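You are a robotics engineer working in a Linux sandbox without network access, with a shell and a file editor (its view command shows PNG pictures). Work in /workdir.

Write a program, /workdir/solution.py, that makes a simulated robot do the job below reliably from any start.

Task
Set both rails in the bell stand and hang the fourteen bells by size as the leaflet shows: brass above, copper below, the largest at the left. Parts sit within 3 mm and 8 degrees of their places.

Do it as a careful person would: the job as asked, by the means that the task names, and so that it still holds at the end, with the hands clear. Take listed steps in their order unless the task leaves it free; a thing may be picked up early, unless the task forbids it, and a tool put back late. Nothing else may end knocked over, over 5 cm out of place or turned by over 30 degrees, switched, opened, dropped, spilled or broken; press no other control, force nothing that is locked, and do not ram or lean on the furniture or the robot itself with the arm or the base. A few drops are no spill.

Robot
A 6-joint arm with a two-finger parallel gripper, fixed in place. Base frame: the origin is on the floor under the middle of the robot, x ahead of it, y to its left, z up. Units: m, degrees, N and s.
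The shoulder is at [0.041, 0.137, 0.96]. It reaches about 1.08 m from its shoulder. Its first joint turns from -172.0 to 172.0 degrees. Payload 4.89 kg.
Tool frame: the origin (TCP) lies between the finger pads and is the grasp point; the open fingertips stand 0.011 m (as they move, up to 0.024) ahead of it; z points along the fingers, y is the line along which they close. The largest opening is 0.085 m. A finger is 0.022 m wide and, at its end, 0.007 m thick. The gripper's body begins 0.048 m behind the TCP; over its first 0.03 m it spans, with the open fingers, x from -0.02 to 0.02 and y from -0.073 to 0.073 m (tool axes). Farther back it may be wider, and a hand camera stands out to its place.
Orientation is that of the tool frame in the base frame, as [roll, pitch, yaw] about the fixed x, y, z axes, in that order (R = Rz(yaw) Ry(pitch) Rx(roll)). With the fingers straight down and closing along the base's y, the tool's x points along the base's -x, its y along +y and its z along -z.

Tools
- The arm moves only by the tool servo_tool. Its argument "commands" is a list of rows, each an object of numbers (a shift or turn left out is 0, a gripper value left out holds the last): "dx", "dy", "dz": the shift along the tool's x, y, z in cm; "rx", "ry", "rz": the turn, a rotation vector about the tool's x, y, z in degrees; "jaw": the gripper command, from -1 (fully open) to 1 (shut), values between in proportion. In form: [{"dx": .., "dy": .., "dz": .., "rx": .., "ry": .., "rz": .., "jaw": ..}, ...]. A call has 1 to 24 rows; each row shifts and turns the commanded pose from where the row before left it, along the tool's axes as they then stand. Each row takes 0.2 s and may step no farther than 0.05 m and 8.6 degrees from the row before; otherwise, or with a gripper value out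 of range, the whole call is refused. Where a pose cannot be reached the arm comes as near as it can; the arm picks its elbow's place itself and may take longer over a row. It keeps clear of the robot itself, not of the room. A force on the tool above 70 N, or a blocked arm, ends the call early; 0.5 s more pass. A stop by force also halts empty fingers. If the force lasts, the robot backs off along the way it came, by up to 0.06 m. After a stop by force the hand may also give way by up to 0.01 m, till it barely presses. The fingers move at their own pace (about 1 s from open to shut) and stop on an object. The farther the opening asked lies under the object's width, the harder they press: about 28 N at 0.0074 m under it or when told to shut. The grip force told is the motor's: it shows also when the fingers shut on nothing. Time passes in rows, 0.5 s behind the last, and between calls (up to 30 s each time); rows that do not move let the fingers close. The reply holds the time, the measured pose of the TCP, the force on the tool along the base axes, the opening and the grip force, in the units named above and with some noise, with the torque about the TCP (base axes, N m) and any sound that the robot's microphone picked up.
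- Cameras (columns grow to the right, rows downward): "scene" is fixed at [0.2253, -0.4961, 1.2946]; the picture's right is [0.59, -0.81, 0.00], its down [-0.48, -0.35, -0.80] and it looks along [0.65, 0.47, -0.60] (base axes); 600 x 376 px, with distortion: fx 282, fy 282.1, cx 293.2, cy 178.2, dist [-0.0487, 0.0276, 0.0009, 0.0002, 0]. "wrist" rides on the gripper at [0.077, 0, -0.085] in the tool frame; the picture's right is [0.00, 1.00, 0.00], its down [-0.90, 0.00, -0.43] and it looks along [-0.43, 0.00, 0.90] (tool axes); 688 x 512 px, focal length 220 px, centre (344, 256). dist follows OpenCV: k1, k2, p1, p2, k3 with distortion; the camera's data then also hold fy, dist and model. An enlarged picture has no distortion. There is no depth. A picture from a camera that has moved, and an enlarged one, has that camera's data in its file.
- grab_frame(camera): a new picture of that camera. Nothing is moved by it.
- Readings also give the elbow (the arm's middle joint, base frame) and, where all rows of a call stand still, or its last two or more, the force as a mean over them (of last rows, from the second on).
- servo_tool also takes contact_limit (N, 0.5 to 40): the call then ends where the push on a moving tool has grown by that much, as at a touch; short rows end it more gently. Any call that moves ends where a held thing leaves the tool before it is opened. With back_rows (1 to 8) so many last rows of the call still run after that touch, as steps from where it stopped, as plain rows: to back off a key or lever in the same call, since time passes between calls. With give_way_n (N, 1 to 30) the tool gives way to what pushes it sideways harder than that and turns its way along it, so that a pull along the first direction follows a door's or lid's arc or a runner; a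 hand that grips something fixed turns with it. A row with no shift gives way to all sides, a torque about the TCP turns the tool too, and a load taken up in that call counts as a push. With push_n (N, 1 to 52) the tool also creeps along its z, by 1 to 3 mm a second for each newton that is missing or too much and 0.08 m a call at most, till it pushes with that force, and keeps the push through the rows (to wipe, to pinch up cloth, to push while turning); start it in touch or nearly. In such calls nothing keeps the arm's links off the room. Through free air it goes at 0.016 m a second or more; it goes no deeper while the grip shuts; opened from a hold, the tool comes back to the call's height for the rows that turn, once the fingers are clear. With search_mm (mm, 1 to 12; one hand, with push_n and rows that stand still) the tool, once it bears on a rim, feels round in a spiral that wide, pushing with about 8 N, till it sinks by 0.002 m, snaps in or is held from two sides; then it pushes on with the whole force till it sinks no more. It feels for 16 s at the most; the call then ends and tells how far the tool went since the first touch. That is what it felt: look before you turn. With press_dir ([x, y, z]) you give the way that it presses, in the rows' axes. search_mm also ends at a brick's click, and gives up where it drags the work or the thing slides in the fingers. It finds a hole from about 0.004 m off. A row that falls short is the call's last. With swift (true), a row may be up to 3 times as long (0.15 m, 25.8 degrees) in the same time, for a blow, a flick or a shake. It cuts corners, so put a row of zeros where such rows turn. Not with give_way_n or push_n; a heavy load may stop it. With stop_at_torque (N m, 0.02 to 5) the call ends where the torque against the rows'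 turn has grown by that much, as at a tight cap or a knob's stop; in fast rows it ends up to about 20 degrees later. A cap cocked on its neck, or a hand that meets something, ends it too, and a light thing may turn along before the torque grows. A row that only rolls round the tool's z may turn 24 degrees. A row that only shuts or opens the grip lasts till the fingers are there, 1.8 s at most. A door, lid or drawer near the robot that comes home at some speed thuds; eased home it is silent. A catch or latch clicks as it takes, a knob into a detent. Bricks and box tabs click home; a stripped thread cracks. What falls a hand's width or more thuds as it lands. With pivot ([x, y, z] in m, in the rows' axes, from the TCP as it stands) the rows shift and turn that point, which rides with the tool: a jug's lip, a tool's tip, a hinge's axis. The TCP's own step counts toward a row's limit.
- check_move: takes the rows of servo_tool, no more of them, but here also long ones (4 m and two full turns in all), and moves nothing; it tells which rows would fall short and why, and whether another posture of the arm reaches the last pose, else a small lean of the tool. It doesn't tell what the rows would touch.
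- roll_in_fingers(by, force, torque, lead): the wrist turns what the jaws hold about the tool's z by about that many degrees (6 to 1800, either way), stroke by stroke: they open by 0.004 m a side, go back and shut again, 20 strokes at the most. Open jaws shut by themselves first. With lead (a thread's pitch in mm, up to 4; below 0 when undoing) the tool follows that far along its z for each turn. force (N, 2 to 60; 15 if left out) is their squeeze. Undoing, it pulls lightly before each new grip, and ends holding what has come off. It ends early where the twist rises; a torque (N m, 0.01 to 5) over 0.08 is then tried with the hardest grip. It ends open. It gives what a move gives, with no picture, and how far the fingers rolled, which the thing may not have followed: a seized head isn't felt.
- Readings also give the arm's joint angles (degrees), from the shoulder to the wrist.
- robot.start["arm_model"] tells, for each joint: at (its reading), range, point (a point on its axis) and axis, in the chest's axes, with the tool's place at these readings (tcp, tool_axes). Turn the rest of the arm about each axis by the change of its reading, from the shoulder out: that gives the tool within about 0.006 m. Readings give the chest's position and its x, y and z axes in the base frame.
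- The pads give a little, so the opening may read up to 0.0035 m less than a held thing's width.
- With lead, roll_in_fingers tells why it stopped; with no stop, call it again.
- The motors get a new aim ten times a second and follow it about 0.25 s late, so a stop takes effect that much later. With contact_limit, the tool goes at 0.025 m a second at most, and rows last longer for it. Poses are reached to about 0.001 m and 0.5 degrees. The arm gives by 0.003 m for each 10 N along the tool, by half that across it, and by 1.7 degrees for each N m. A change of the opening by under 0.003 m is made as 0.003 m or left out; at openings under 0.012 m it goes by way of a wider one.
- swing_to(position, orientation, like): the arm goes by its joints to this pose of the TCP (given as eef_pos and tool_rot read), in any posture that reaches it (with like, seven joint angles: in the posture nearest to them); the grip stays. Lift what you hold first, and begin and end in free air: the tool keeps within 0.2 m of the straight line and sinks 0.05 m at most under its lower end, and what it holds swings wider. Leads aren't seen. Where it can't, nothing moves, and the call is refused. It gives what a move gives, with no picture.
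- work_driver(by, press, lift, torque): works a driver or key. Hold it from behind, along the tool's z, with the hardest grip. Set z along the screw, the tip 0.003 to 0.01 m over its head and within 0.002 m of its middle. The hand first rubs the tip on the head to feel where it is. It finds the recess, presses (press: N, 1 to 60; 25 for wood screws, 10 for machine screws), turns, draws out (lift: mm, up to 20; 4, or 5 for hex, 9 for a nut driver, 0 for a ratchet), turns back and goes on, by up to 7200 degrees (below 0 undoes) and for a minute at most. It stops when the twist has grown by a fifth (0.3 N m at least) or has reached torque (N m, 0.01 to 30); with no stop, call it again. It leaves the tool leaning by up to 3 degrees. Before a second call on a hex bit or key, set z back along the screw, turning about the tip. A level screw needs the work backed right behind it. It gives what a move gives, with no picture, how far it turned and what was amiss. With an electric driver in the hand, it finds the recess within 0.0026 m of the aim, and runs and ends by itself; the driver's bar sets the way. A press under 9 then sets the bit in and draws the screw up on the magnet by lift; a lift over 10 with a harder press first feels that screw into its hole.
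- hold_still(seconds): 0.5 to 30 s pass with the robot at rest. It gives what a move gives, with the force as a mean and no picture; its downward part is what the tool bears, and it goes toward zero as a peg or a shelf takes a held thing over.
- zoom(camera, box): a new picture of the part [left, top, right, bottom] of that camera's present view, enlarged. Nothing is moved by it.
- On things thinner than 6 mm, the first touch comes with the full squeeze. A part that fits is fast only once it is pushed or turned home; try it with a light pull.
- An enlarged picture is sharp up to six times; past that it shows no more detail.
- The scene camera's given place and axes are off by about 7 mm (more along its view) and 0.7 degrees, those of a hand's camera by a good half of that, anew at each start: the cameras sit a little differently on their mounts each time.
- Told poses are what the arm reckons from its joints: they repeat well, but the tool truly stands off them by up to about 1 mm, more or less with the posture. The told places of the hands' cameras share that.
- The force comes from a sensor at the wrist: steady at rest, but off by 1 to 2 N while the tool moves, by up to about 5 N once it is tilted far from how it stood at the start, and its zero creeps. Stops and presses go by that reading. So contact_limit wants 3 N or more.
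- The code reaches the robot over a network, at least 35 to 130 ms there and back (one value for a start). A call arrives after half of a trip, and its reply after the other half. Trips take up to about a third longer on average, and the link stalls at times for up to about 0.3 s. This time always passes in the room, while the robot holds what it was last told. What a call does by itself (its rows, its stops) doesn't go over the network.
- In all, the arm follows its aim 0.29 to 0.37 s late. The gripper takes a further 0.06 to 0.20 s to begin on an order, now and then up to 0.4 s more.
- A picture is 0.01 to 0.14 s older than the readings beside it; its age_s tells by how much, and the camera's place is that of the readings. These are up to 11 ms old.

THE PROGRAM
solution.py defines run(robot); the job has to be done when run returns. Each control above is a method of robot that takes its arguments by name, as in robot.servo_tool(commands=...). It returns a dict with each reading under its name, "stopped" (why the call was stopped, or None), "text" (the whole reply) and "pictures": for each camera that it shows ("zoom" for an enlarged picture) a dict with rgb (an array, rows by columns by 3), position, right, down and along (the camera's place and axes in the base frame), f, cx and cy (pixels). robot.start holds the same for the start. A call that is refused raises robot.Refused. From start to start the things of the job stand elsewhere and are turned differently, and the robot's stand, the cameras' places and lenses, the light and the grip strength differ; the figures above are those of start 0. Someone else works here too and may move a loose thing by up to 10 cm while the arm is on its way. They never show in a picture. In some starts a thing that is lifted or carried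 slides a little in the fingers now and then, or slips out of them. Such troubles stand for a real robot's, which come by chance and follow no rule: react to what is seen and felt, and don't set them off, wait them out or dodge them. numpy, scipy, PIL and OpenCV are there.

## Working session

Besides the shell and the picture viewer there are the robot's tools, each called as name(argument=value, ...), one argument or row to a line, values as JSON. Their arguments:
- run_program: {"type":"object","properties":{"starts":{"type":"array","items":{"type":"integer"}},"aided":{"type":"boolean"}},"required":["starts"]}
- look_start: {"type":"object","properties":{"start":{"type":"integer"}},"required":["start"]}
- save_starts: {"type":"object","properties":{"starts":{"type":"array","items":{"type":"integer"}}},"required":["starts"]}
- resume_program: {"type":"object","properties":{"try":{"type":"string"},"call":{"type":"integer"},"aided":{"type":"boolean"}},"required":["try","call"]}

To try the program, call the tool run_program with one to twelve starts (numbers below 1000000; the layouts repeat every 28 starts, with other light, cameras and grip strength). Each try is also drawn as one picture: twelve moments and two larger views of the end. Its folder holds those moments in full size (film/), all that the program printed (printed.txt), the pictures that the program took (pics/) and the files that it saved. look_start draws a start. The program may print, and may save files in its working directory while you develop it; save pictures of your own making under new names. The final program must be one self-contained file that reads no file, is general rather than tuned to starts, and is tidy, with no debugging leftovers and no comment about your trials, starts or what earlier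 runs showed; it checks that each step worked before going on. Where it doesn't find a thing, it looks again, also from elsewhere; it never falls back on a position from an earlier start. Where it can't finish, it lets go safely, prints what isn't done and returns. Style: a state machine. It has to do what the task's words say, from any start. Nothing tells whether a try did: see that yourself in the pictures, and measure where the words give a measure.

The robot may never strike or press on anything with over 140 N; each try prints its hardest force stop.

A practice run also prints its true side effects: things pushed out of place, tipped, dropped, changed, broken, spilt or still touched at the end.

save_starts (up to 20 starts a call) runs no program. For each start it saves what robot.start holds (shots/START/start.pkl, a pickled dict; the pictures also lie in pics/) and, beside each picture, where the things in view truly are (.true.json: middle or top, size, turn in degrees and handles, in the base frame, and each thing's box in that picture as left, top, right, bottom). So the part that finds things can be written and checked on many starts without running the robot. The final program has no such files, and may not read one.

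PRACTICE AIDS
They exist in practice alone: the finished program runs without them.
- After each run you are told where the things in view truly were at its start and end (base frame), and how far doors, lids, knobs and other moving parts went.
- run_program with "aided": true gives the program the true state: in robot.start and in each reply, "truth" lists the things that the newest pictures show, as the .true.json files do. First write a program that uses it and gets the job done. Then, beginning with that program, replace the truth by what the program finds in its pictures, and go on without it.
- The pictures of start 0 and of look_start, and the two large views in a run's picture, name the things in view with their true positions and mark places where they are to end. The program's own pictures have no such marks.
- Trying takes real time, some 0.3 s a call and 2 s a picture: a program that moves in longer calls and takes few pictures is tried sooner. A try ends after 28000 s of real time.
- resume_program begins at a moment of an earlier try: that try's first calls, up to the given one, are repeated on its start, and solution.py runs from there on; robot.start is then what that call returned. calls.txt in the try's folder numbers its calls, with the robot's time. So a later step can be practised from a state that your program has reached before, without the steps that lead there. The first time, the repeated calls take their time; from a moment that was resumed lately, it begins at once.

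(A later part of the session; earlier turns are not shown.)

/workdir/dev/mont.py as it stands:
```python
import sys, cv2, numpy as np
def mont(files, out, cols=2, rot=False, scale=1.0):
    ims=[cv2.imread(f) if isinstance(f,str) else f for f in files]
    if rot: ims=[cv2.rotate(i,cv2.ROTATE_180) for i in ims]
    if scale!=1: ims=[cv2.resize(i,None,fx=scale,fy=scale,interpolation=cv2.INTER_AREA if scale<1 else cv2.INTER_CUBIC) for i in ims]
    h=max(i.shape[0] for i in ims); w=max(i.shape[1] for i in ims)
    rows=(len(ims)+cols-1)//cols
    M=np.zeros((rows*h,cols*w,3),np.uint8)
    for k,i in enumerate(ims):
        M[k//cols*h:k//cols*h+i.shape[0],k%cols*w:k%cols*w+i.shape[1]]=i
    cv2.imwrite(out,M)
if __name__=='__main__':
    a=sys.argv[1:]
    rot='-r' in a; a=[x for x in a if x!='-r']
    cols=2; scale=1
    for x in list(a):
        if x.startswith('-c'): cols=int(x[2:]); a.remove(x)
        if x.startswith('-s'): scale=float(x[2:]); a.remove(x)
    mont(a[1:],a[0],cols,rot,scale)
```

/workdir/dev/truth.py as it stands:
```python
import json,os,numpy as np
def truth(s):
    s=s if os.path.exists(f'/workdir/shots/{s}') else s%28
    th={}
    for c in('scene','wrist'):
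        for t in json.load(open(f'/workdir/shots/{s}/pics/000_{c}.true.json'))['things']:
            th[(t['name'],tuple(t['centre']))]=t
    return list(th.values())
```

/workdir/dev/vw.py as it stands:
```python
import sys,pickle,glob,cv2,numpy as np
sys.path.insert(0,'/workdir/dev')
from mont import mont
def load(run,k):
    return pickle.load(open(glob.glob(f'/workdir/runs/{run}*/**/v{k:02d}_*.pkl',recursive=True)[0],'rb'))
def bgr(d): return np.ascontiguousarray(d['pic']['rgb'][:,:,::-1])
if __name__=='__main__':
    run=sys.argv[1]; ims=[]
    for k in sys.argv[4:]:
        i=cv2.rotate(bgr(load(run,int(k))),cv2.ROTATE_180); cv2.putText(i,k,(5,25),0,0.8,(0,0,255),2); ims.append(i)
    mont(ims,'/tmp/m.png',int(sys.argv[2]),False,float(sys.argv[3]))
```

```bash
cd /workdir && sed -n 1,145p runs/026_start1003/log.txt | cut -c1-170; cat runs/026_start1003/printed.txt | head -30
```

```text
SURVEY None call 0 t 0.0 real 0 cpu 0
    on_table the stand 0.34 (0.8815 0.0874 0.7397 | -0 0 -2)
    on_table the stand 0.38 (0.8845 0.0829 0.7354 | -0 0 1)
    find_stand 16 the stand sup 0.54 [0.2 0.2 -0.1 | 0.2 -0.1 0.0] 
    calib [-1.2 5.1 -3.9 | -0.1 0.1 0.4] [ 0.1   0.05 -0.05 -0.05]
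    on_table the leaflet 0.65 (1.0465 0.4691 0.7380 | -0 -0 -7)
    on_table a bell tray 0.59 (0.7828 -0.2648 0.7384 | -0 0 -0)
    on_table a bell tray 0.63 (0.7832 0.4387 0.7376 | -0 0 -0)
    on_table the rail tray 0.44 (0.6876 0.0934 0.7385 | -0 0 1)
    polish find_rails 38 a rail sup 0.60 (0.6748 0.0935 0.7679 | -0 0 1) 
    polish find_rails 38 a rail sup 0.60 (0.6748 0.0935 0.7679 | -0 0 1) 
    polish find_rails 38 a rail sup 0.56 (0.7576 0.0412 0.7656 | 0 -1 4) 
    polish find_rails 38 a rail sup 0.56 (0.7576 0.0412 0.7656 | 0 -1 4) 
    polish find_rails 38 a rail sup 0.60 (0.6748 0.0935 0.7679 | -0 1 1) 
    polish find_rails 38 a rail sup 0.56 (0.7575 0.0413 0.7657 | 0 -1 4) 
    polish find_rails 38 a rail sup 0.56 (0.7572 0.0412 0.7660 | 0 -0 4) 
    polish find_rails 38 a rail sup 0.56 (0.7575 0.0412 0.7657 | 0 -1 4) 
    polish find_rails 38 a rail sup 0.41 (0.6308 0.0929 0.7607 | 180 -3 -179) 
    polish find_rails 38 a rail sup 0.41 (0.6308 0.0929 0.7606 | 180 -3 -179) 
    polish find_rails 38 a rail sup 0.44 (0.6739 0.1496 0.7684 | 0 -1 1) 
    polish find_rails 38 a rail sup 0.56 (0.7574 0.0412 0.7659 | 0 -0 4) 
    found the stand (0.8849 0.0821 0.7385 | -0 0 1) 
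    found the leaflet (1.0465 0.4691 0.7380 | -0 -0 -7) 
    found a bell tray (0.7828 -0.2648 0.7384 | -0 0 -0) 
    found copper bell 1 (0.8853 -0.3173 0.7989 | -1 0 -0) 
    found copper bell 3 (0.8006 -0.2088 0.7914 | -0 1 68) 
    found copper bell 4 (0.8306 -0.2622 0.7876 | -0 1 0) 
    found copper bell 2 (0.6903 -0.2168 0.7953 | -0 0 -1) 
    found copper bell 5 (0.8854 -0.2068 0.7840 | -0 0 1) 
    found copper bell 6 (0.7091 -0.2818 0.7804 | -0 1 64) 
    found copper bell 7 (0.7755 -0.3223 0.7765 | -0 1 0) 
    found a bell tray (0.7832 0.4387 0.7376 | -0 0 -0) 
    found brass bell 1 (0.7393 0.5067 0.8024 | -0 -1 6) 
    found brass bell 2 (0.6904 0.3967 0.7990 | -1 -0 1) 
    found brass bell 4 (0.7465 0.3902 0.7898 | -1 0 99) 
    found brass bell 3 (0.9746 0.4986 0.7864 | -1 1 153) 
    found brass bell 5 (0.8306 0.4415 0.7863 | -0 -0 -0) 
    found brass bell 7 (0.6696 0.5205 0.7781 | -0 0 140) 
    found brass bell 6 (0.8862 0.3865 0.7811 | 0 -1 0) 
    found the rail tray (0.6876 0.0934 0.7385 | -0 0 1) 
    found a rail (0.6748 0.0935 0.7679 | -0 0 1) 
    found a rail (0.7574 0.0412 0.7659 | 0 -0 4) 
PICK a rail call 38 t 68.0 real 207 cpu 35
    confirm 41 a rail sup 0.57 [0.3 0.5 0.4 | 0.4 -0.5 -0.0] 
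    grasp cost 3.0 final True w 58.8/58.6 (-0.0226 0.0280 -0.0142 | 0 -20 0) CARRY
CARRY a rail call 44 t 93.2 real 226 cpu 35
    track_stand 46 the stand sup 0.51 [-1.1 -0.0 0.3 | 0.0 0.0 0.1] 
    on_table the stand 0.48 (0.8854 0.0815 0.7377 | -0 0 1)
    FOLLOWED (0.8855 0.0814 0.7376 | -0 0 1)
SEAT a rail call 53 t 104.1 real 241 cpu 37
    in_hand 54 a rail sup 0.51 [-0.1 -0.2 0.0 | -0.1 -0.8 -0.0] 
    in_hand 54 a rail sup 0.53 [-0.1 -0.4 0.0 | -0.1 0.6 0.0] 
    in_hand 54 a rail sup 0.53 [-0.1 -0.4 0.0 | -0.1 -0.9 0.0] 
    in_hand 54 a rail sup 0.53 [-0.2 -0.3 0.1 | -0.1 -2.4 -0.0] 
    in_hand 54 a rail sup 0.53 [-0.0 -0.7 -1.5 | -0.0 2.0 0.1] 
    in_hand 54 a rail sup 0.53 [-0.0 -0.7 -1.5 | -0.1 3.5 0.1] 
RELEASE a rail call 56 t 110.1 real 249 cpu 37
CHECK a rail call 58 t 113.9 real 252 cpu 37
    polish measure_rail 64 a rail sup 0.62 (0.9356 0.0828 0.9353 | -0 -3 1) 
    measure_rail 64 the stand sup 0.54 [-0.9 0.6 1.1 | -0.0 0.2 0.0] 
    checked a rail (True, '[-0.2 -0.1 0.9 | 0.0 -3.1 0.0]')
PICK a rail call 64 t 120.2 real 259 cpu 38
    confirm 67 a rail sup 0.63 [0.4 -0.1 0.4 | 0.0 -0.6 -0.2] 
    grasp cost 3.0 final True w 58.8/58.6 (-0.0226 0.0280 -0.0142 | 0 -20 0) CARRY
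CARRY a rail call 70 t 132.3 real 269 cpu 38
    track_stand 72 the stand sup 0.49 [-0.8 1.0 0.0 | -0.0 0.0 -0.1] 
    on_table the stand 0.46 (0.8850 0.0815 0.7375 | -0 0 1)
    FOLLOWED (0.8851 0.0814 0.7376 | -0 0 1)
SEAT a rail call 79 t 142.6 real 282 cpu 40
    in_hand 80 a rail sup 0.52 [-0.3 0.0 0.0 | -0.1 -1.4 0.0] 
    in_hand 80 a rail sup 0.53 [-0.7 0.4 0.1 | -0.2 -1.2 -0.1] 
    in_hand 80 a rail sup 0.53 [-0.6 0.0 0.1 | -0.1 0.1 -0.0] 
    in_hand 80 a rail sup 0.54 [-0.5 -0.3 0.1 | -0.1 1.4 0.1] 
    in_hand 80 a rail sup 0.53 [-0.6 0.0 -1.4 | -0.2 3.1 -0.0] 
    in_hand 80 a rail sup 0.53 [0.8 0.4 0.1 | -0.1 -2.7 -0.1] 
   [call 82 t 148.7 stopped in row 17: the force on the tool changed  [0.8429, 0.1092, 0.8387] [-0.8, -0.2, 1.0] 0.0588 ]
RELEASE a rail call 82 t 148.7 real 290 cpu 40
CHECK a rail call 84 t 152.1 real 293 cpu 40
    polish measure_rail 90 a rail sup 0.66 (0.8708 0.0812 0.8354 | -0 -2 1) 
    measure_rail 90 the stand sup 0.52 [-0.1 0.4 0.8 | -0.1 0.2 -0.0] 
    checked a rail (True, '[0.1 -0.5 1.2 | 0.0 -1.8 0.1]')
PICK brass bell 1 call 90 t 158.3 real 301 cpu 40
    confirm 93 brass bell 1 sup 0.73 [-0.9 -0.6 -0.2 | 0.1 -0.3 1.5] 
    grasp cost 0.0 final True w 20.8/21.2 (0.0037 0.0000 -0.0088 | 0 -22 0) CARRY
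CARRY brass bell 1 call 96 t 171.3 real 314 cpu 41
    track_stand 99 the stand sup 0.57 [-0.1 0.4 0.4 | -0.0 -0.0 -0.1] 
HANG brass bell 1 call 99 t 177.8 real 321 cpu 41
    in_hand 100 brass bell 1 sup 0.72 [0.2 -0.5 -0.7 | -0.0 -0.0 0.7] 
    in_hand 102 brass bell 1 sup 0.72 [-0.0 -0.1 -0.4 | 0.1 -0.3 0.9] 
   [call 103 t 184.1 stopped in row 6: the force on the tool changed   [0.9009, 0.2501, 0.9399] [1.0, -1.7, 0.9] 0.0208 ]
RELEASE brass bell 1 call 103 t 184.1 real 328 cpu 41
CHECK brass bell 1 call 105 t 187.5 real 331 cpu 41
    polish measure_bell 109 brass bell 1 sup 0.66 (0.9072 0.2501 0.9240 | 1 -1 4) 
    checked brass bell 1 (True, '[-0.6 -0.2 1.3 | 1.3 -0.5 3.3]')
PICK brass bell 2 call 109 t 192.0 real 336 cpu 41
    confirm 112 brass bell 2 sup 0.69 [1.3 0.5 -0.4 | 0.4 1.1 -1.0] 
    grasp cost 0.0 final True w 20.8/21.2 (-0.0037 0.0000 -0.0088 | 0 -22 180) CARRY
CARRY brass bell 2 call 115 t 205.3 real 348 cpu 41
   [call 117 t 213.4 stopped in row 9: the held thing left the tool;  thud [0.8436, 0.1918, 0.9518] [0.2, -0.5, 0.3] 0.0 ]
SEARCH brass bell 2 call 119 t 217.0 real 359 cpu 41
    refresh 131 the stand sup 0.54 [0.1 0.3 0.1 | -0.1 0.1 0.1] 
    refresh 131 the rail tray sup 0.50 [-0.6 0.3 0.3 | 0.1 0.1 -0.0] 
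    on_table the rail tray 0.50 (0.6869 0.0937 0.7387 | 0 0 1)
    polish note_fallen_bell 131 brass bell 2 sup 0.42 (0.7179 0.1887 0.7520 | -139 64 39) 
    polish identify 137 brass bell 2 sup 0.57 (0.7179 0.1882 0.7519 | -139 62 40) 
    polish identify 137 brass bell 3 sup 0.45 (0.7180 0.1886 0.7509 | -143 60 35) 
    polish identify 137 brass bell 4 sup 0.40 (0.7180 0.1882 0.7522 | -130 66 47) 
    polish identify 137 copper bell 1 sup 0.38 (0.7180 0.1882 0.7522 | -132 63 40) 
    polish identify 137 copper bell 2 sup 0.42 (0.7181 0.1882 0.7523 | -134 66 44) 
    polish identify 137 copper bell 3 sup 0.47 (0.7182 0.1882 0.7521 | -139 58 33) 
    polish identify 137 brass bell 2 sup 0.57 (0.7179 0.1882 0.7520 | -139 62 40) 
    polish identify 137 brass bell 3 sup 0.45 (0.7180 0.1882 0.7522 | -141 61 38) 
    polish identify 137 brass bell 4 sup 0.40 (0.7180 0.1882 0.7522 | -129 66 47) 
    polish identify 137 copper bell 1 sup 0.39 (0.7180 0.1882 0.7522 | -130 63 41) 
    polish identify 137 copper bell 2 sup 0.40 (0.7185 0.1882 0.7540 | -151 61 27) 
    polish identify 137 copper bell 3 sup 0.46 (0.7182 0.1882 0.7521 | -139 58 33) 
    searched brass bell 2 (0.7179 0.1882 0.7520 | -139 62 40)
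PICK brass bell 2 call 137 t 264.7 real 423 cpu 75
    confirm 140 brass bell 2 sup 0.64 [-0.7 0.1 0.1 | -0.1 -0.9 -0.1] 
    grasp cost 2.7 final False w 46.0/44.3 (0.0067 0.0018 -0.0553 | 0 60 -165) CARRY
CARRY brass bell 2 call 143 t 281.0 real 433 cpu 75
SET_DOWN brass bell 2 call 143 t 281.0 real 433 cpu 75
    in_hand 144 brass bell 2 sup 0.65 [0.0 0.3 -0.2 | 0.8 -0.5 -0.1] 
    in_hand 146 brass bell 2 sup 0.74 [-0.1 0.0 0.2 | 0.3 -0.1 1.3] 
LOWER brass bell 2 call 148 t 293.5 real 445 cpu 75
   [call 149 t 296.1 stopped in row 10: the force on the tool changed  [0.7145, 0.1299, 0.7662] [-0.4, -0.1, 0.7] 0.046 ]
    polish identify 157 brass bell 2 sup 0.70 (0.7113 0.1193 0.7975 | -0 -0 62) 
    polish identify 157 brass bell 3 sup 0.57 (0.7113 0.1193 0.7977 | 0 -0 61) 
    polish identify 157 brass bell 4 sup 0.46 (0.7112 0.1193 0.7973 | 4 2 62) 
    polish identify 157 copper bell 1 sup 0.39 (0.7113 0.1194 0.7973 | 8 0 64) 
    polish identify 157 copper bell 2 sup 0.39 (0.7114 0.1192 0.7975 | -0 1 62) 
    polish identify 157 copper bell 3 sup 0.43 (0.7113 0.1191 0.7971 | 0 5 63) 
    polish identify 157 brass bell 2 sup 0.71 (0.7113 0.1193 0.7976 | -0 0 61) 
    polish identify 157 brass bell 3 sup 0.57 (0.7113 0.1192 0.7977 | 0 -0 61) 
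    polish identify 157 brass bell 4 sup 0.46 (0.7112 0.1193 0.7973 | 4 2 62) 
    polish identify 157 copper bell 1 sup 0.39 (0.7114 0.1194 0.7973 | 8 -0 63) 
    polish identify 157 copper bell 2 sup 0.38 (0.7114 0.1191 0.7975 | 7 3 62) 
    polish identify 157 copper bell 3 sup 0.43 (0.7113 0.1191 0.7971 | 0 5 63) 
PICK brass bell 2 call 157 t 308.5 real 459 cpu 80
    confirm 160 brass bell 2 sup 0.75 [0.1 0.1 -0.0 | 0.2 -0.2 0.7] 
    grasp cost 0.0 final True w 20.8/21.2 (0.0037 0.0000 -0.0088 | 0 -22 0) CARRY
CARRY brass bell 2 call 163 t 322.2 real 467 cpu 80
    track_stand 165 the stand sup 0.54 [-0.0 0.4 0.3 | 0.0 0.0 0.0] 
HANG brass bell 2 call 165 t 326.8 real 472 cpu 80
    in_hand 166 brass bell 2 sup 0.74 [0.0 0.3 -0.1 | 0.2 -0.1 0.4] 
CARRY: the stand is not to be seen
CARRY: the stand is not to be seen
CARRY: the stand is not to be seen
CARRY: the stand is not to be seen
CARRY: the stand is not to be seen
CARRY: the stand is not to be seen
CARRY: the stand is not to be seen
CARRY: the stand is not to be seen
CARRY: the stand is not to be seen
CARRY: the stand is not to be seen
Both rails are set and all fourteen bells hang.
```

```bash
cd /workdir && sed -n 170,240p runs/026_start1003/log.txt | cut -c1-150; cat dev/show.py dev/lib.py; cat dev/rec.py
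```

```text
    polish identify 195 copper bell 3 sup 0.46 (0.7125 0.1188 0.7936 | -2 4 -3) 
    polish identify 195 copper bell 4 sup 0.48 (0.7126 0.1188 0.7936 | -0 1 -1) 
PICK brass bell 3 call 195 t 375.5 real 513 cpu 85
    confirm 198 brass bell 3 sup 0.75 [-0.1 -0.1 -0.0 | -0.0 0.2 0.6] 
    grasp cost 0.0 final True w 20.8/21.2 (0.0037 0.0000 -0.0088 | 0 -22 0) CARRY
CARRY brass bell 3 call 201 t 389.3 real 522 cpu 85
    track_stand 203 the stand sup 0.51 [-0.0 -0.5 0.2 | -0.0 0.0 0.1] 
    on_table the stand 0.42 (0.8856 0.0815 0.7377 | -0 0 1)
    STUCK CARRY the stand is not to be seen
SET_DOWN brass bell 3 call 209 t 396.5 real 531 cpu 86
    in_hand 210 brass bell 3 sup 0.74 [-0.1 -0.3 0.0 | -0.1 -0.1 0.1] 
    in_hand 212 brass bell 3 sup 0.74 [0.1 -0.1 -0.1 | 0.1 0.2 -0.2] 
LOWER brass bell 3 call 213 t 401.7 real 537 cpu 87
   [call 214 t 404.4 stopped in row 11: the force on the tool changed  [0.7075, 0.1194, 0.8076] [0.3, -0.7, 0.8] 0.0208 ]
    polish identify 222 brass bell 3 sup 0.73 (0.7130 0.1189 0.7938 | -0 -0 -1) 
    polish identify 222 brass bell 4 sup 0.57 (0.7130 0.1189 0.7937 | 0 0 -1) 
    polish identify 222 brass bell 5 sup 0.45 (0.7127 0.1189 0.7934 | -1 5 -0) 
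    polish identify 222 copper bell 2 sup 0.45 (0.7131 0.1188 0.7936 | 7 0 -1) 
    polish identify 222 copper bell 3 sup 0.46 (0.7129 0.1188 0.7934 | -1 4 -2) 
    polish identify 222 copper bell 4 sup 0.48 (0.7130 0.1189 0.7935 | -0 1 -0) 
    polish identify 222 brass bell 3 sup 0.73 (0.7130 0.1189 0.7938 | -0 -0 -1) 
    polish identify 222 brass bell 4 sup 0.57 (0.7130 0.1189 0.7937 | 0 0 -1) 
    polish identify 222 brass bell 5 sup 0.45 (0.7127 0.1189 0.7933 | -1 5 -0) 
    polish identify 222 copper bell 2 sup 0.45 (0.7128 0.1187 0.7931 | -3 5 -3) 
    polish identify 222 copper bell 3 sup 0.46 (0.7128 0.1188 0.7935 | -1 4 -1) 
    polish identify 222 copper bell 4 sup 0.48 (0.7130 0.1189 0.7935 | -0 1 0) 
PICK brass bell 3 call 222 t 414.8 real 550 cpu 90
    confirm 225 brass bell 3 sup 0.72 [-0.2 -0.1 -0.1 | -0.0 0.1 -0.1] 
    grasp cost 1.1 final True w 20.8/21.2 (0.0082 0.0000 -0.0026 | 0 -55 0) CARRY
CARRY brass bell 3 call 228 t 429.1 real 559 cpu 90
    track_stand 230 the stand sup 0.53 [-0.5 -0.4 0.1 | -0.0 0.0 0.1] 
HANG brass bell 3 call 230 t 432.3 real 562 cpu 90
    in_hand 231 brass bell 3 sup 0.70 [0.2 -0.6 0.2 | 0.3 0.3 -0.3] 
    in_hand 233 brass bell 3 sup 0.66 [-0.0 -0.0 -0.1 | -0.2 -0.1 -0.1] 
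   [call 234 t 439.0 stopped in row 6: the force on the tool changed   [0.896, 0.1385, 0.9365] [1.2, -0.8, 1.6] 0.0208 ]
RELEASE brass bell 3 call 234 t 439.0 real 569 cpu 90
CHECK brass bell 3 call 236 t 442.2 real 570 cpu 90
    polish measure_bell 240 brass bell 3 sup 0.70 (0.9092 0.1384 0.9233 | 1 1 5) 
    checked brass bell 3 (True, '[-0.2 0.2 0.7 | 0.9 0.9 4.3]')
PICK brass bell 4 call 240 t 447.1 real 575 cpu 91
    confirm 243 brass bell 4 sup 0.76 [0.0 0.2 -0.1 | 0.5 0.5 -1.6] 
    grasp cost 0.0 final True w 20.8/21.2 (0.0037 0.0000 -0.0088 | 0 -22 0) CARRY
CARRY brass bell 4 call 246 t 458.8 real 583 cpu 91
    track_stand 248 the stand sup 0.50 [0.6 -0.3 -0.1 | -0.0 0.0 0.0] 
    on_table the stand 0.43 (0.8858 0.0820 0.7374 | -0 0 1)
    STUCK CARRY the stand is not to be seen
SET_DOWN brass bell 4 call 254 t 467.8 real 595 cpu 92
    in_hand 255 brass bell 4 sup 0.74 [0.1 -0.5 0.5 | 0.5 -0.5 -0.2] 
    in_hand 257 brass bell 4 sup 0.74 [0.0 -0.0 -0.1 | -0.0 -0.0 -0.5] 
LOWER brass bell 4 call 258 t 473.2 real 600 cpu 92
   [call 259 t 475.9 stopped in row 11: the force on the tool changed  [0.7078, 0.0695, 0.8038] [0.2, -0.7, 1.1] 0.0208 ]
    polish identify 267 brass bell 4 sup 0.72 (0.7132 0.0690 0.7898 | 0 -0 -0) 
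    polish identify 267 brass bell 5 sup 0.59 (0.7130 0.0690 0.7903 | 0 -0 -0) 
    polish identify 267 brass bell 6 sup 0.47 (0.7132 0.0682 0.7875 | 2 8 -3) 
    polish identify 267 copper bell 3 sup 0.47 (0.7133 0.0689 0.7892 | -3 5 -3) 
    polish identify 267 copper bell 4 sup 0.48 (0.7129 0.0689 0.7896 | -1 4 -0) 
    polish identify 267 copper bell 5 sup 0.46 (0.7132 0.0689 0.7896 | 1 0 -0) 
    polish identify 267 brass bell 4 sup 0.72 (0.7132 0.0690 0.7898 | 0 -0 -0) 
    polish identify 267 brass bell 5 sup 0.59 (0.7130 0.0690 0.7903 | 0 -0 -0) 
    polish identify 267 brass bell 6 sup 0.47 (0.7133 0.0694 0.7868 | 0 8 3) 
    polish identify 267 copper bell 3 sup 0.47 (0.7133 0.0689 0.7892 | -3 5 -3) 
    polish identify 267 copper bell 4 sup 0.47 (0.7129 0.0689 0.7896 | -1 4 -0) 
    polish identify 267 copper bell 5 sup 0.46 (0.7132 0.0689 0.7896 | 1 0 -0) 
PICK brass bell 4 call 267 t 486.1 real 614 cpu 96
    confirm 270 brass bell 4 sup 0.76 [0.2 -0.1 0.0 | -0.0 0.2 0.4] 
    grasp cost 0.0 final True w 20.8/21.2 (0.0037 0.0000 -0.0088 | 0 -22 0) CARRY
CARRY brass bell 4 call 273 t 500.7 real 623 cpu 96
    track_stand 275 the stand sup 0.51 [0.5 -0.0 0.0 | -0.0 0.0 -0.0] 
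    on_table the stand 0.43 (0.8857 0.0821 0.7378 | -0 0 1)
    STUCK CARRY the stand is not to be seen
SET_DOWN brass bell 4 call 281 t 507.3 real 633 cpu 98
# usage: show.py run call [call...]  -> /tmp/v.png  (draws the held part / believed poses)
import sys
exec(open('/workdir/dev/lib.py').read())
m=run_meta(sys.argv[1]); calls=[int(a) for a in sys.argv[2:] if a.isdigit()]; ims=[]
for x in m:
    if x['call'] in calls:
        s=shot_of(x); it=[]
        if 'd' in sys.argv:
            it=list(poses_of(x).items())
        im=draw(s,it); cv2.putText(im,f"{x['call']} {x['tag']} w{x['last']['gripper_width']*1000:.1f}",(5,20),0,0.7,(0,255,255),2); ims.append(im)
mont(ims,'/tmp/v.png',min(3,len(ims)) if len(ims)!=4 else 2,False,1 if len(ims)<=2 else 0.75)
import sys,glob,pickle,os,time; sys.path.insert(0,'/workdir/dev')
for _f in sorted(glob.glob('/workdir/src/[0-9]*.py')): exec(compile(open(_f).read(),_f,'exec'))
from vw import load
from mont import mont
from truth import truth
np.set_printoptions(suppress=True,linewidth=180,precision=4)
NOM=frame([0.0768,0,-0.0847],np.array([[0,1,0],[-0.9025,0,-0.4307],[-0.4307,0,0.9025]]).T)
def told(p): return frame(p['position'],Rotation.from_matrix(np.array([p[k] for k in('right','down','along')]).T).as_matrix())
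def mk(d,he,dist=0.33):
    p=d['pic']; T=d.get('err',np.eye(4))@told(p); l=d['last']
    return Shot(p,T@nudged(np.eye(4),he),T@inverse(NOM),l['gripper_width'],dist)
def draw(shot,items,scale=1,rot=True):
    im=np.ascontiguousarray(shot.rgb[:,:,::-1])
    if scale!=1: im=cv2.resize(im,None,fx=scale,fy=scale,interpolation=cv2.INTER_CUBIC)
    for k,(o,pose) in enumerate(items):
        P=shot.outline(o,pose)[0]
        for u in (shot.project(P)[0]+.5)*scale-.5: cv2.circle(im,tuple(np.int32(np.round(u*16))),14,(0,255,0),-1,cv2.LINE_AA,4)
    return cv2.rotate(im,cv2.ROTATE_180) if rot else im
def true_bells(th):
    out=[]
    for t in th:
        if t['name'].endswith('bell'):
            m=t['name'].split()[0]; r=int(round(((48 if m=='brass' else 47)-t['size'][0]*1000)/4)); b=BELLS[r+7*(m!='brass')]
            out.append((b,frame([*t['centre'][:2],t['foot_top_z'][0]+b.drop],turn(EZ,t['yaw']+90))))
    return out
def run_meta(run):
    d=run if os.path.isdir(run) else glob.glob(f'/workdir/runs/{run}')[0]
    m=_load_all(d+'/meta.pkl'); fs=[f for f in sorted(glob.glob(d+'/pics/*.png'),key=lambda f:int(os.path.basename(f).split('_')[0])) if not os.path.basename(f).startswith('000')]
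    for x,f in zip(m,fs): x['file']=f
    return m
def with_rgb(x):
    x=dict(x); x['pic']=dict(x['pic'],rgb=cv2.imread(x['file'])[:,:,::-1].copy()); return x

def which(t):
    m=t['name'].split()[0]; r=int(round(((48 if m=='brass' else 47)-t['size'][0]*1000)/4)); return BELLS[r+7*(m!='brass')]

def _load_all(p):
    f=open(p,'rb'); o=[]
    while True:
        try: o.append(pickle.load(f))
        except EOFError: return o[0] if isinstance(o[0],list) else o
ALL=[STAND,LEAFLET,RAIL_TRAY,*BELL_TRAYS,*RAILS,*BELLS]
np.set_printoptions(legacy='1.25')
def poses_of(x): return {ALL[k]:v for k,v in x['poses'].items()}
def shot_of(x,dist=0.33):
    y=with_rgb(x); s=mk(y,x['he'],dist); s.rgb=y['pic']['rgb']; s.set_screens(poses_of(x)); return s


import warnings; warnings.simplefilter("ignore",UserWarning)
# ---- development recorder
import pickle as _pk, time as _t, traceback as _tb, sys as _sys
np.set_printoptions(suppress=True,linewidth=200,precision=4,legacy='1.25')
_LOG=open('log.txt','w'); _MF=open('meta.pkl','wb'); _T0=_t.time()
def angle_between(a,b): return np.degrees(np.arccos(np.clip(unit(a)@unit(b),-1,1)))
def log(*a): _LOG.write(' '.join(map(str,a))+'\n'); _LOG.flush()
def _d(a,b):
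    d=difference(a,b); return '[%.1f %.1f %.1f | %.1f %.1f %.1f]'%(*(d[:3]*1000),*np.degrees(d[3:]))
def _p(P): return '(%.4f %.4f %.4f | %.0f %.0f %.0f)'%(*P[:3,3],*Rotation.from_matrix(P[:3,:3]).as_euler('xyz',degrees=True))
_ALL=[STAND,LEAFLET,RAIL_TRAY,*BELL_TRAYS,*RAILS,*BELLS]
class _Rec:
    def __init__(s,r): s.r=r; s.start=r.start; s.Refused=r.Refused; s.last=r.start; s.tag=''; s.n=0; s.truth=r.start.get('truth'); s.job=None
    def __getattr__(s,name):
        def f(**kw):
            out=getattr(s.r,name)(**kw); s.n+=1
            if out.get('truth'): s.truth=out['truth']
            if 'eef_pos' in out:
                s.last=out
                if out['stopped'] or out.get('heard'): log('   [call',s.n,'t',out['time'],str(out['stopped'])[:48],out.get('heard',''),out['eef_pos'],out['force'],out['gripper_width'],']')
            for p in out['pictures'].values():
                j=s.job; _pk.dump(dict(pic={k:v for k,v in p.items() if k!='rgb'},tag=s.tag,call=s.n,truth=out.get('truth'),he=difference(j.arm.mount_error,np.eye(4)),err=j.arm.linkage.error(j.arm.reckoned),poses={_ALL.index(k):v for k,v in j.poses.items()},in_hand=j.in_hand,part=j.part and _ALL.index(j.part),last={k:s.last[k] for k in('eef_pos','tool_rot','gripper_width','grip_force','time','joint angles','elbow')}),_MF); _MF.flush()
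            return out
        return f
def _true(part,pose):
    if not _R.truth: return ''
    if isinstance(part,Bell): c=apply(pose,[0,0,(0.0106-part.drop)/2]); T=[t for t in _R.truth if t['name'].startswith(part.metal) and abs(t['size'][0]-part.size-0.0005)<0.002]
    elif isinstance(part,Rail): c=apply(pose,[-0.0175,0,0]); T=[t for t in _R.truth if t['name']=='hook rail']
    else: return ''
    if not T: return ''
    t=min(T,key=lambda t:np.linalg.norm(t['centre']-c))
    return 'ERR %s yaw %.0f tilt %.0f/%d'%(((c-t['centre'])*1000).round(1),wrapped(bearing(pose[:3,1])-t['yaw'],180),angle_between(pose[:3,2],EZ),t['tilt'])
_seen=set()
def _once(k): return k not in _seen and not _seen.add(k)
def _wrap(cls,name,after):
    old=getattr(cls,name)
    def new(self,*a,**k):
        r=old(self,*a,**k); after(self,r,*a,**k); return r
    setattr(cls,name,new)
for _s in State:
    if _s is not State.DONE:
        def _mk(old,s):
            def new(self):
                _R.tag=s.name
                if s is not State.CHOOSE: log(s.name,self.part and self.part.name,'call',_R.n,'t',_R.last['time'],'real',round(_t.time()-_T0),'cpu',round(_t.process_time()))
                return old(self)
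            return new
        setattr(Job,_s.name.lower(),_mk(getattr(Job,_s.name.lower()),_s))
_align,_polish,_best_fit=align,polish,best_fit
def align(part,pose,*a,**k):
    f=_align(part,pose,*a,**k); who=_sys._getframe(1).f_code.co_name
    if who in('confirm','in_hand','measure_rail','find_stand','refresh','track_stand'): log('   ',who,_R.n,part.name,'sup %.2f'%f.support,_d(f.pose,pose),_true(part,f.pose))
    return f
def polish(part,pose,*a,**k):
    f=_polish(part,pose,*a,**k); who=_sys._getframe(1).f_code.co_name
    if who!='find_rails' or f.support>0.38: log('    polish',who,_R.n,part.name,'sup %.2f'%f.support,_p(f.pose),_true(part,f.pose))
    return f
_wrap(Workplace,'survey',lambda s,r:[log('    found',p.name,_p(P),_true(p,P)) for p,P in s.poses.items()])
_wrap(Workplace,'find_stand',lambda s,r:log('    calib',_d(s.arm.mount_error,np.eye(4)),np.degrees(s.arm.linkage.offsets).round(2)))
_wrap(Workplace,'search',lambda s,r,p:log('    searched',p.name,r and _p(s.poses[p])))
_wrap(Workplace,'measure_bell',lambda s,r,b,sh:log('    checked',b.name,r is not None and (HOOKS[b].holds(r,s.poses),_d(facing(r,HOOKS[b].pose(s.poses)),HOOKS[b].pose(s.poses)))))
_wrap(Workplace,'measure_rail',lambda s,r,b,sh:log('    checked',b.name,r is not None and (_R.job.place.holds(r,s.poses),_d(r,_R.job.place.pose(s.poses)))))
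_wrap(Workplace,'track_stand',lambda s,r,*a:r or log('    FOLLOWED',_p(s.poses[STAND])))
_fot=find_on_table
def find_on_table(part,*a):
    f=_fot(part,*a); log('    on_table',part.name,'%.2f'%f.support,_p(f.pose)); return f
_wrap(Job,'pick',lambda s,r:s.grasp and log('    grasp cost %.1f final %s w %.1f/%.1f'%(s.grasp.cost,s.grasp.final,s.width*1000,s.grasp.width*1000),_p(s.grasp.pose@frame(fingertip(s.grasp.width)*EZ,FINGERS_DOWN)),r.name))
_wrap(Room,'route',lambda s,r,a,b,h:r is None and _once(_R.n) and log('    no route',_p(a),_p(b),s.gap(a,h),s.gap(b,h)))
_wrap(Job,'recover',lambda s,r,st:log('    STUCK',st.name,_sys.exc_info()[1]))
def run(robot):
    global _R
    _R=_Rec(robot); _R.job=Job(_R)
    try: _R.job.run()
    except Exception: log(_tb.format_exc()); print('EXC',_tb.format_exc()[-600:])
    log('END',[p.name for p in _R.job.places if p not in _R.job.filled],'calls',_R.n,'real',round(_t.time()-_T0),'cpu',round(_t.process_time()))
```

```bash
cd /workdir && cat src/40_arm.py
```

```text
# ------------------------------------------------------------------ the arm

def between(start, end, stride, swing=8.0):
    """Poses on the straight way from start to end, the last one being end."""
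    distance, angle = apart(end, start)
    count = int(np.ceil(max(distance / stride, angle / swing, 1)))
    step = difference(end, start)
    return [nudged(start, step * (i + 1) / count) for i in range(count)]


class Linkage:
    """Closed-form kinematics of the arm with its elbow up."""

    def __init__(self, start):
        model = start["arm_model"]
        chest = np.array(start["chest position"])
        points, axes = chest + np.array(model["point"]), np.array(model["axis"])
        self.base = points[0]
        self.offset = (points[5] - points[0]) @ axes[1]
        self.upper, self.fore = (np.linalg.norm(np.cross(points[b] - points[a], axes[1]))
                                 for a, b in ((1, 3), (3, 4)))
        self.wrist = (points[5] - points[6]) @ axes[5]
        self.hand = (chest + model["tcp"] - points[5]) @ axes[6]
        self.roll_limit = model["range"][6][1] - 8
        self.spans = [np.linalg.norm(self.upper * EX + turn(EZ, fold) @ (self.fore * EX))
                      for fold in (model["range"][3][1] - 10, 18)]
        self.offsets = np.zeros(4)      # by how much the hinges truly stand off their readings

    def cross_axis(self, tool):
        """The direction of the shoulder's, elbow's and first wrist joint's axes."""
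        out = tool[:3, 3] - self.hand * tool[:3, 2] - self.base
        pan = bearing(out) - np.degrees(np.arcsin(min(self.offset / np.hypot(*out[:2]), 1)))
        return turn(EZ, pan) @ EY

    def roll(self, tool):
        """The last joint's turn from its middle, counter-clockwise from above."""
        cross = self.cross_axis(tool)
        return np.degrees(np.arctan2(-cross @ tool[:3, 0], cross @ tool[:3, 1]))

    def joints(self, tool):
        """The joints' places from the flange to the shoulder."""
        cross, along = self.cross_axis(tool), tool[:3, 2]
        third = tool[:3, 3] - self.hand * along
        second = third + self.wrist * unit(np.cross(cross, along))
        first = second - self.offset * cross
        span = np.linalg.norm(first - self.base)
        rise = np.arccos(np.clip((span ** 2 + self.upper ** 2 - self.fore ** 2) / (2 * span * self.upper), -1, 1))
        elbow = self.base + self.upper * turn(cross, -np.degrees(rise)) @ unit(first - self.base)
        return np.array([third + 0.1 * along, third, second, first, elbow, self.base])

    def allows(self, tool, joints):
        """Whether the arm takes this posture well within its limits."""
        return (self.spans[0] < np.linalg.norm(joints[3] - self.base) < self.spans[1]
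                and abs(self.cross_axis(tool) @ tool[:3, 2]) < 0.92 and abs(self.roll(tool)) < self.roll_limit)

    def hinges(self, tool):
        """Place and axis of the shoulder, the elbow and two wrist joints."""
        (_, third, second, first, elbow, base), cross = self.joints(tool), self.cross_axis(tool)
        return [(base, cross), (elbow, cross), (first, cross), (third, unit(third - second))]

    def error(self, tool):
        """The motion from where the arm reckons its tool to be to where it is."""
        return swung(self.hinges(tool), self.offsets)


class Arm:
    """Motion, grip and pictures in terms of poses of the base frame."""

    def __init__(self, robot):
        self.robot, self.reading = robot, robot.start
        self.linkage = Linkage(robot.start)
        self.lens = robot.start["pictures"]["wrist"]
        self.mount_error = np.eye(4)
        self.pairs = []
        self.learn_mount(self.told_camera(self.lens))

    @property
    def told_tool(self):
        axes = Rotation.from_euler("xyz", self.reading["tool_rot"], degrees=True).as_matrix()
        return frame(self.reading["eef_pos"], axes)

    @staticmethod
    def told_camera(picture):
        axes = np.array([picture[name] for name in ("right", "down", "along")]).T
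        return frame(picture["position"], Rotation.from_matrix(axes).as_matrix())

    def learn_mount(self, camera):
        """Splits the way from the told tool to the told camera into the mount and a bias of the readings."""
        self.pairs.append((self.told_tool, camera))
        tools, cameras = np.array(self.pairs).swapaxes(0, 1)
        rows = [np.c_[tool[:3, :3], np.eye(3)] for tool in tools] + [0.3 * np.eye(6)[3:]]
        ways = np.r_[(cameras - tools)[:, :3, 3].ravel(), 0, 0, 0]
        shift, self.bias = np.linalg.lstsq(np.concatenate(rows), ways, rcond=None)[0].reshape(2, 3)
        turns = Rotation.from_matrix(tools[:, :3, :3].swapaxes(1, 2) @ cameras[:, :3, :3])
        self.mount = frame(shift, turns.mean().as_matrix())

    @property
    def reckoned(self):
        return shifted(self.told_tool, self.bias)

    @property
    def pose(self):
        return self.linkage.error(self.reckoned) @ self.reckoned

    @property
    def opening(self):
        return float(np.clip(self.reading["gripper_width"], 0, FULL_OPENING + 1 * MM))

    @property
    def holding(self):
        return self.opening > 1.2 * MM and self.reading["grip_force"] > 8

    def move(self, *poses, stride=35 * MM, opening=None, touch=None, rest=1):
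        """Goes through the poses, resting so many rows at each. False if it was stopped.

        With touch it goes only until it feels so many newtons.
        """
        rows, last = [], self.reckoned
        for goal in poses:
            for pose in between(last, inverse(self.linkage.error(goal)) @ goal, stride):
                step = difference(inverse(last) @ pose, np.eye(4))
                values = np.r_[100 * step[:3], np.degrees(step[3:])].tolist()
                rows.append(dict(zip(("dx", "dy", "dz", "rx", "ry", "rz"), values)))
                last = pose
            rows += [{"dx": 0.0} for _ in range(rest)]
        if opening is not None:
            rows[0]["jaw"] = self.jaw(opening)
        limit = {"contact_limit": touch} if touch else {}
        for first in range(0, len(rows), 24):
            self.reading = self.robot.servo_tool(commands=rows[first:first + 24], **limit)
            if self.reading["stopped"]:
                return False
        return True

    @staticmethod
    def jaw(opening):
        return float(np.clip(1 - 2 * opening / FULL_OPENING, -1, 1))

    def grip(self, opening):
        self.reading = self.robot.servo_tool(commands=[{"jaw": self.jaw(opening)}, {"dx": 0.0}, {"dx": 0.0}])

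    def viewpoint(self, target, distance, heading, lean, below=12.0):
        """The tool pose that has the target so many degrees off the camera's axis, away from the fingers."""
        axes = tool_axes(heading, lean)
        sight = axes @ self.mount[:3, :3] @ turn(EX, below) @ EZ
        return frame(target - distance * sight - axes @ self.mount[:3, 3], axes)

    def shoot(self, target, radius):
        """A wrist picture, enlarged on a ball of that radius round the target."""
        local = apply(inverse(self.pose @ self.mount @ self.mount_error), target)
        size = np.array(self.lens["rgb"].shape[1::-1])
        depth = max(local[2], 0.03)
        scale = self.lens["f"] / depth
        half = size / 2 * np.clip(2 * scale * radius / size[1], 1 / 5, 1)
        middle = np.clip([self.lens["cx"], self.lens["cy"]] + scale * local[:2], half, size - half)
        if 2 * half[0] > 0.9 * size[0]:
            picture = self.robot.grab_frame(camera="wrist")["pictures"]["wrist"]
        else:
            window = [int(round(v)) for v in np.r_[middle - half, middle + half]]
            picture = self.robot.zoom(camera="wrist", box=window)["pictures"]["zoom"]
        told = self.told_camera(picture)
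        self.learn_mount(told)
        camera = self.linkage.error(told @ inverse(self.mount)) @ told
        return Shot(picture, camera @ self.mount_error, camera @ inverse(self.mount), self.opening, depth)
```

```bash
cd /workdir && export OMP_NUM_THREADS=1 && python dev/show.py 026_start1003 203 205 207 209 d
```

```text
(no output)
```

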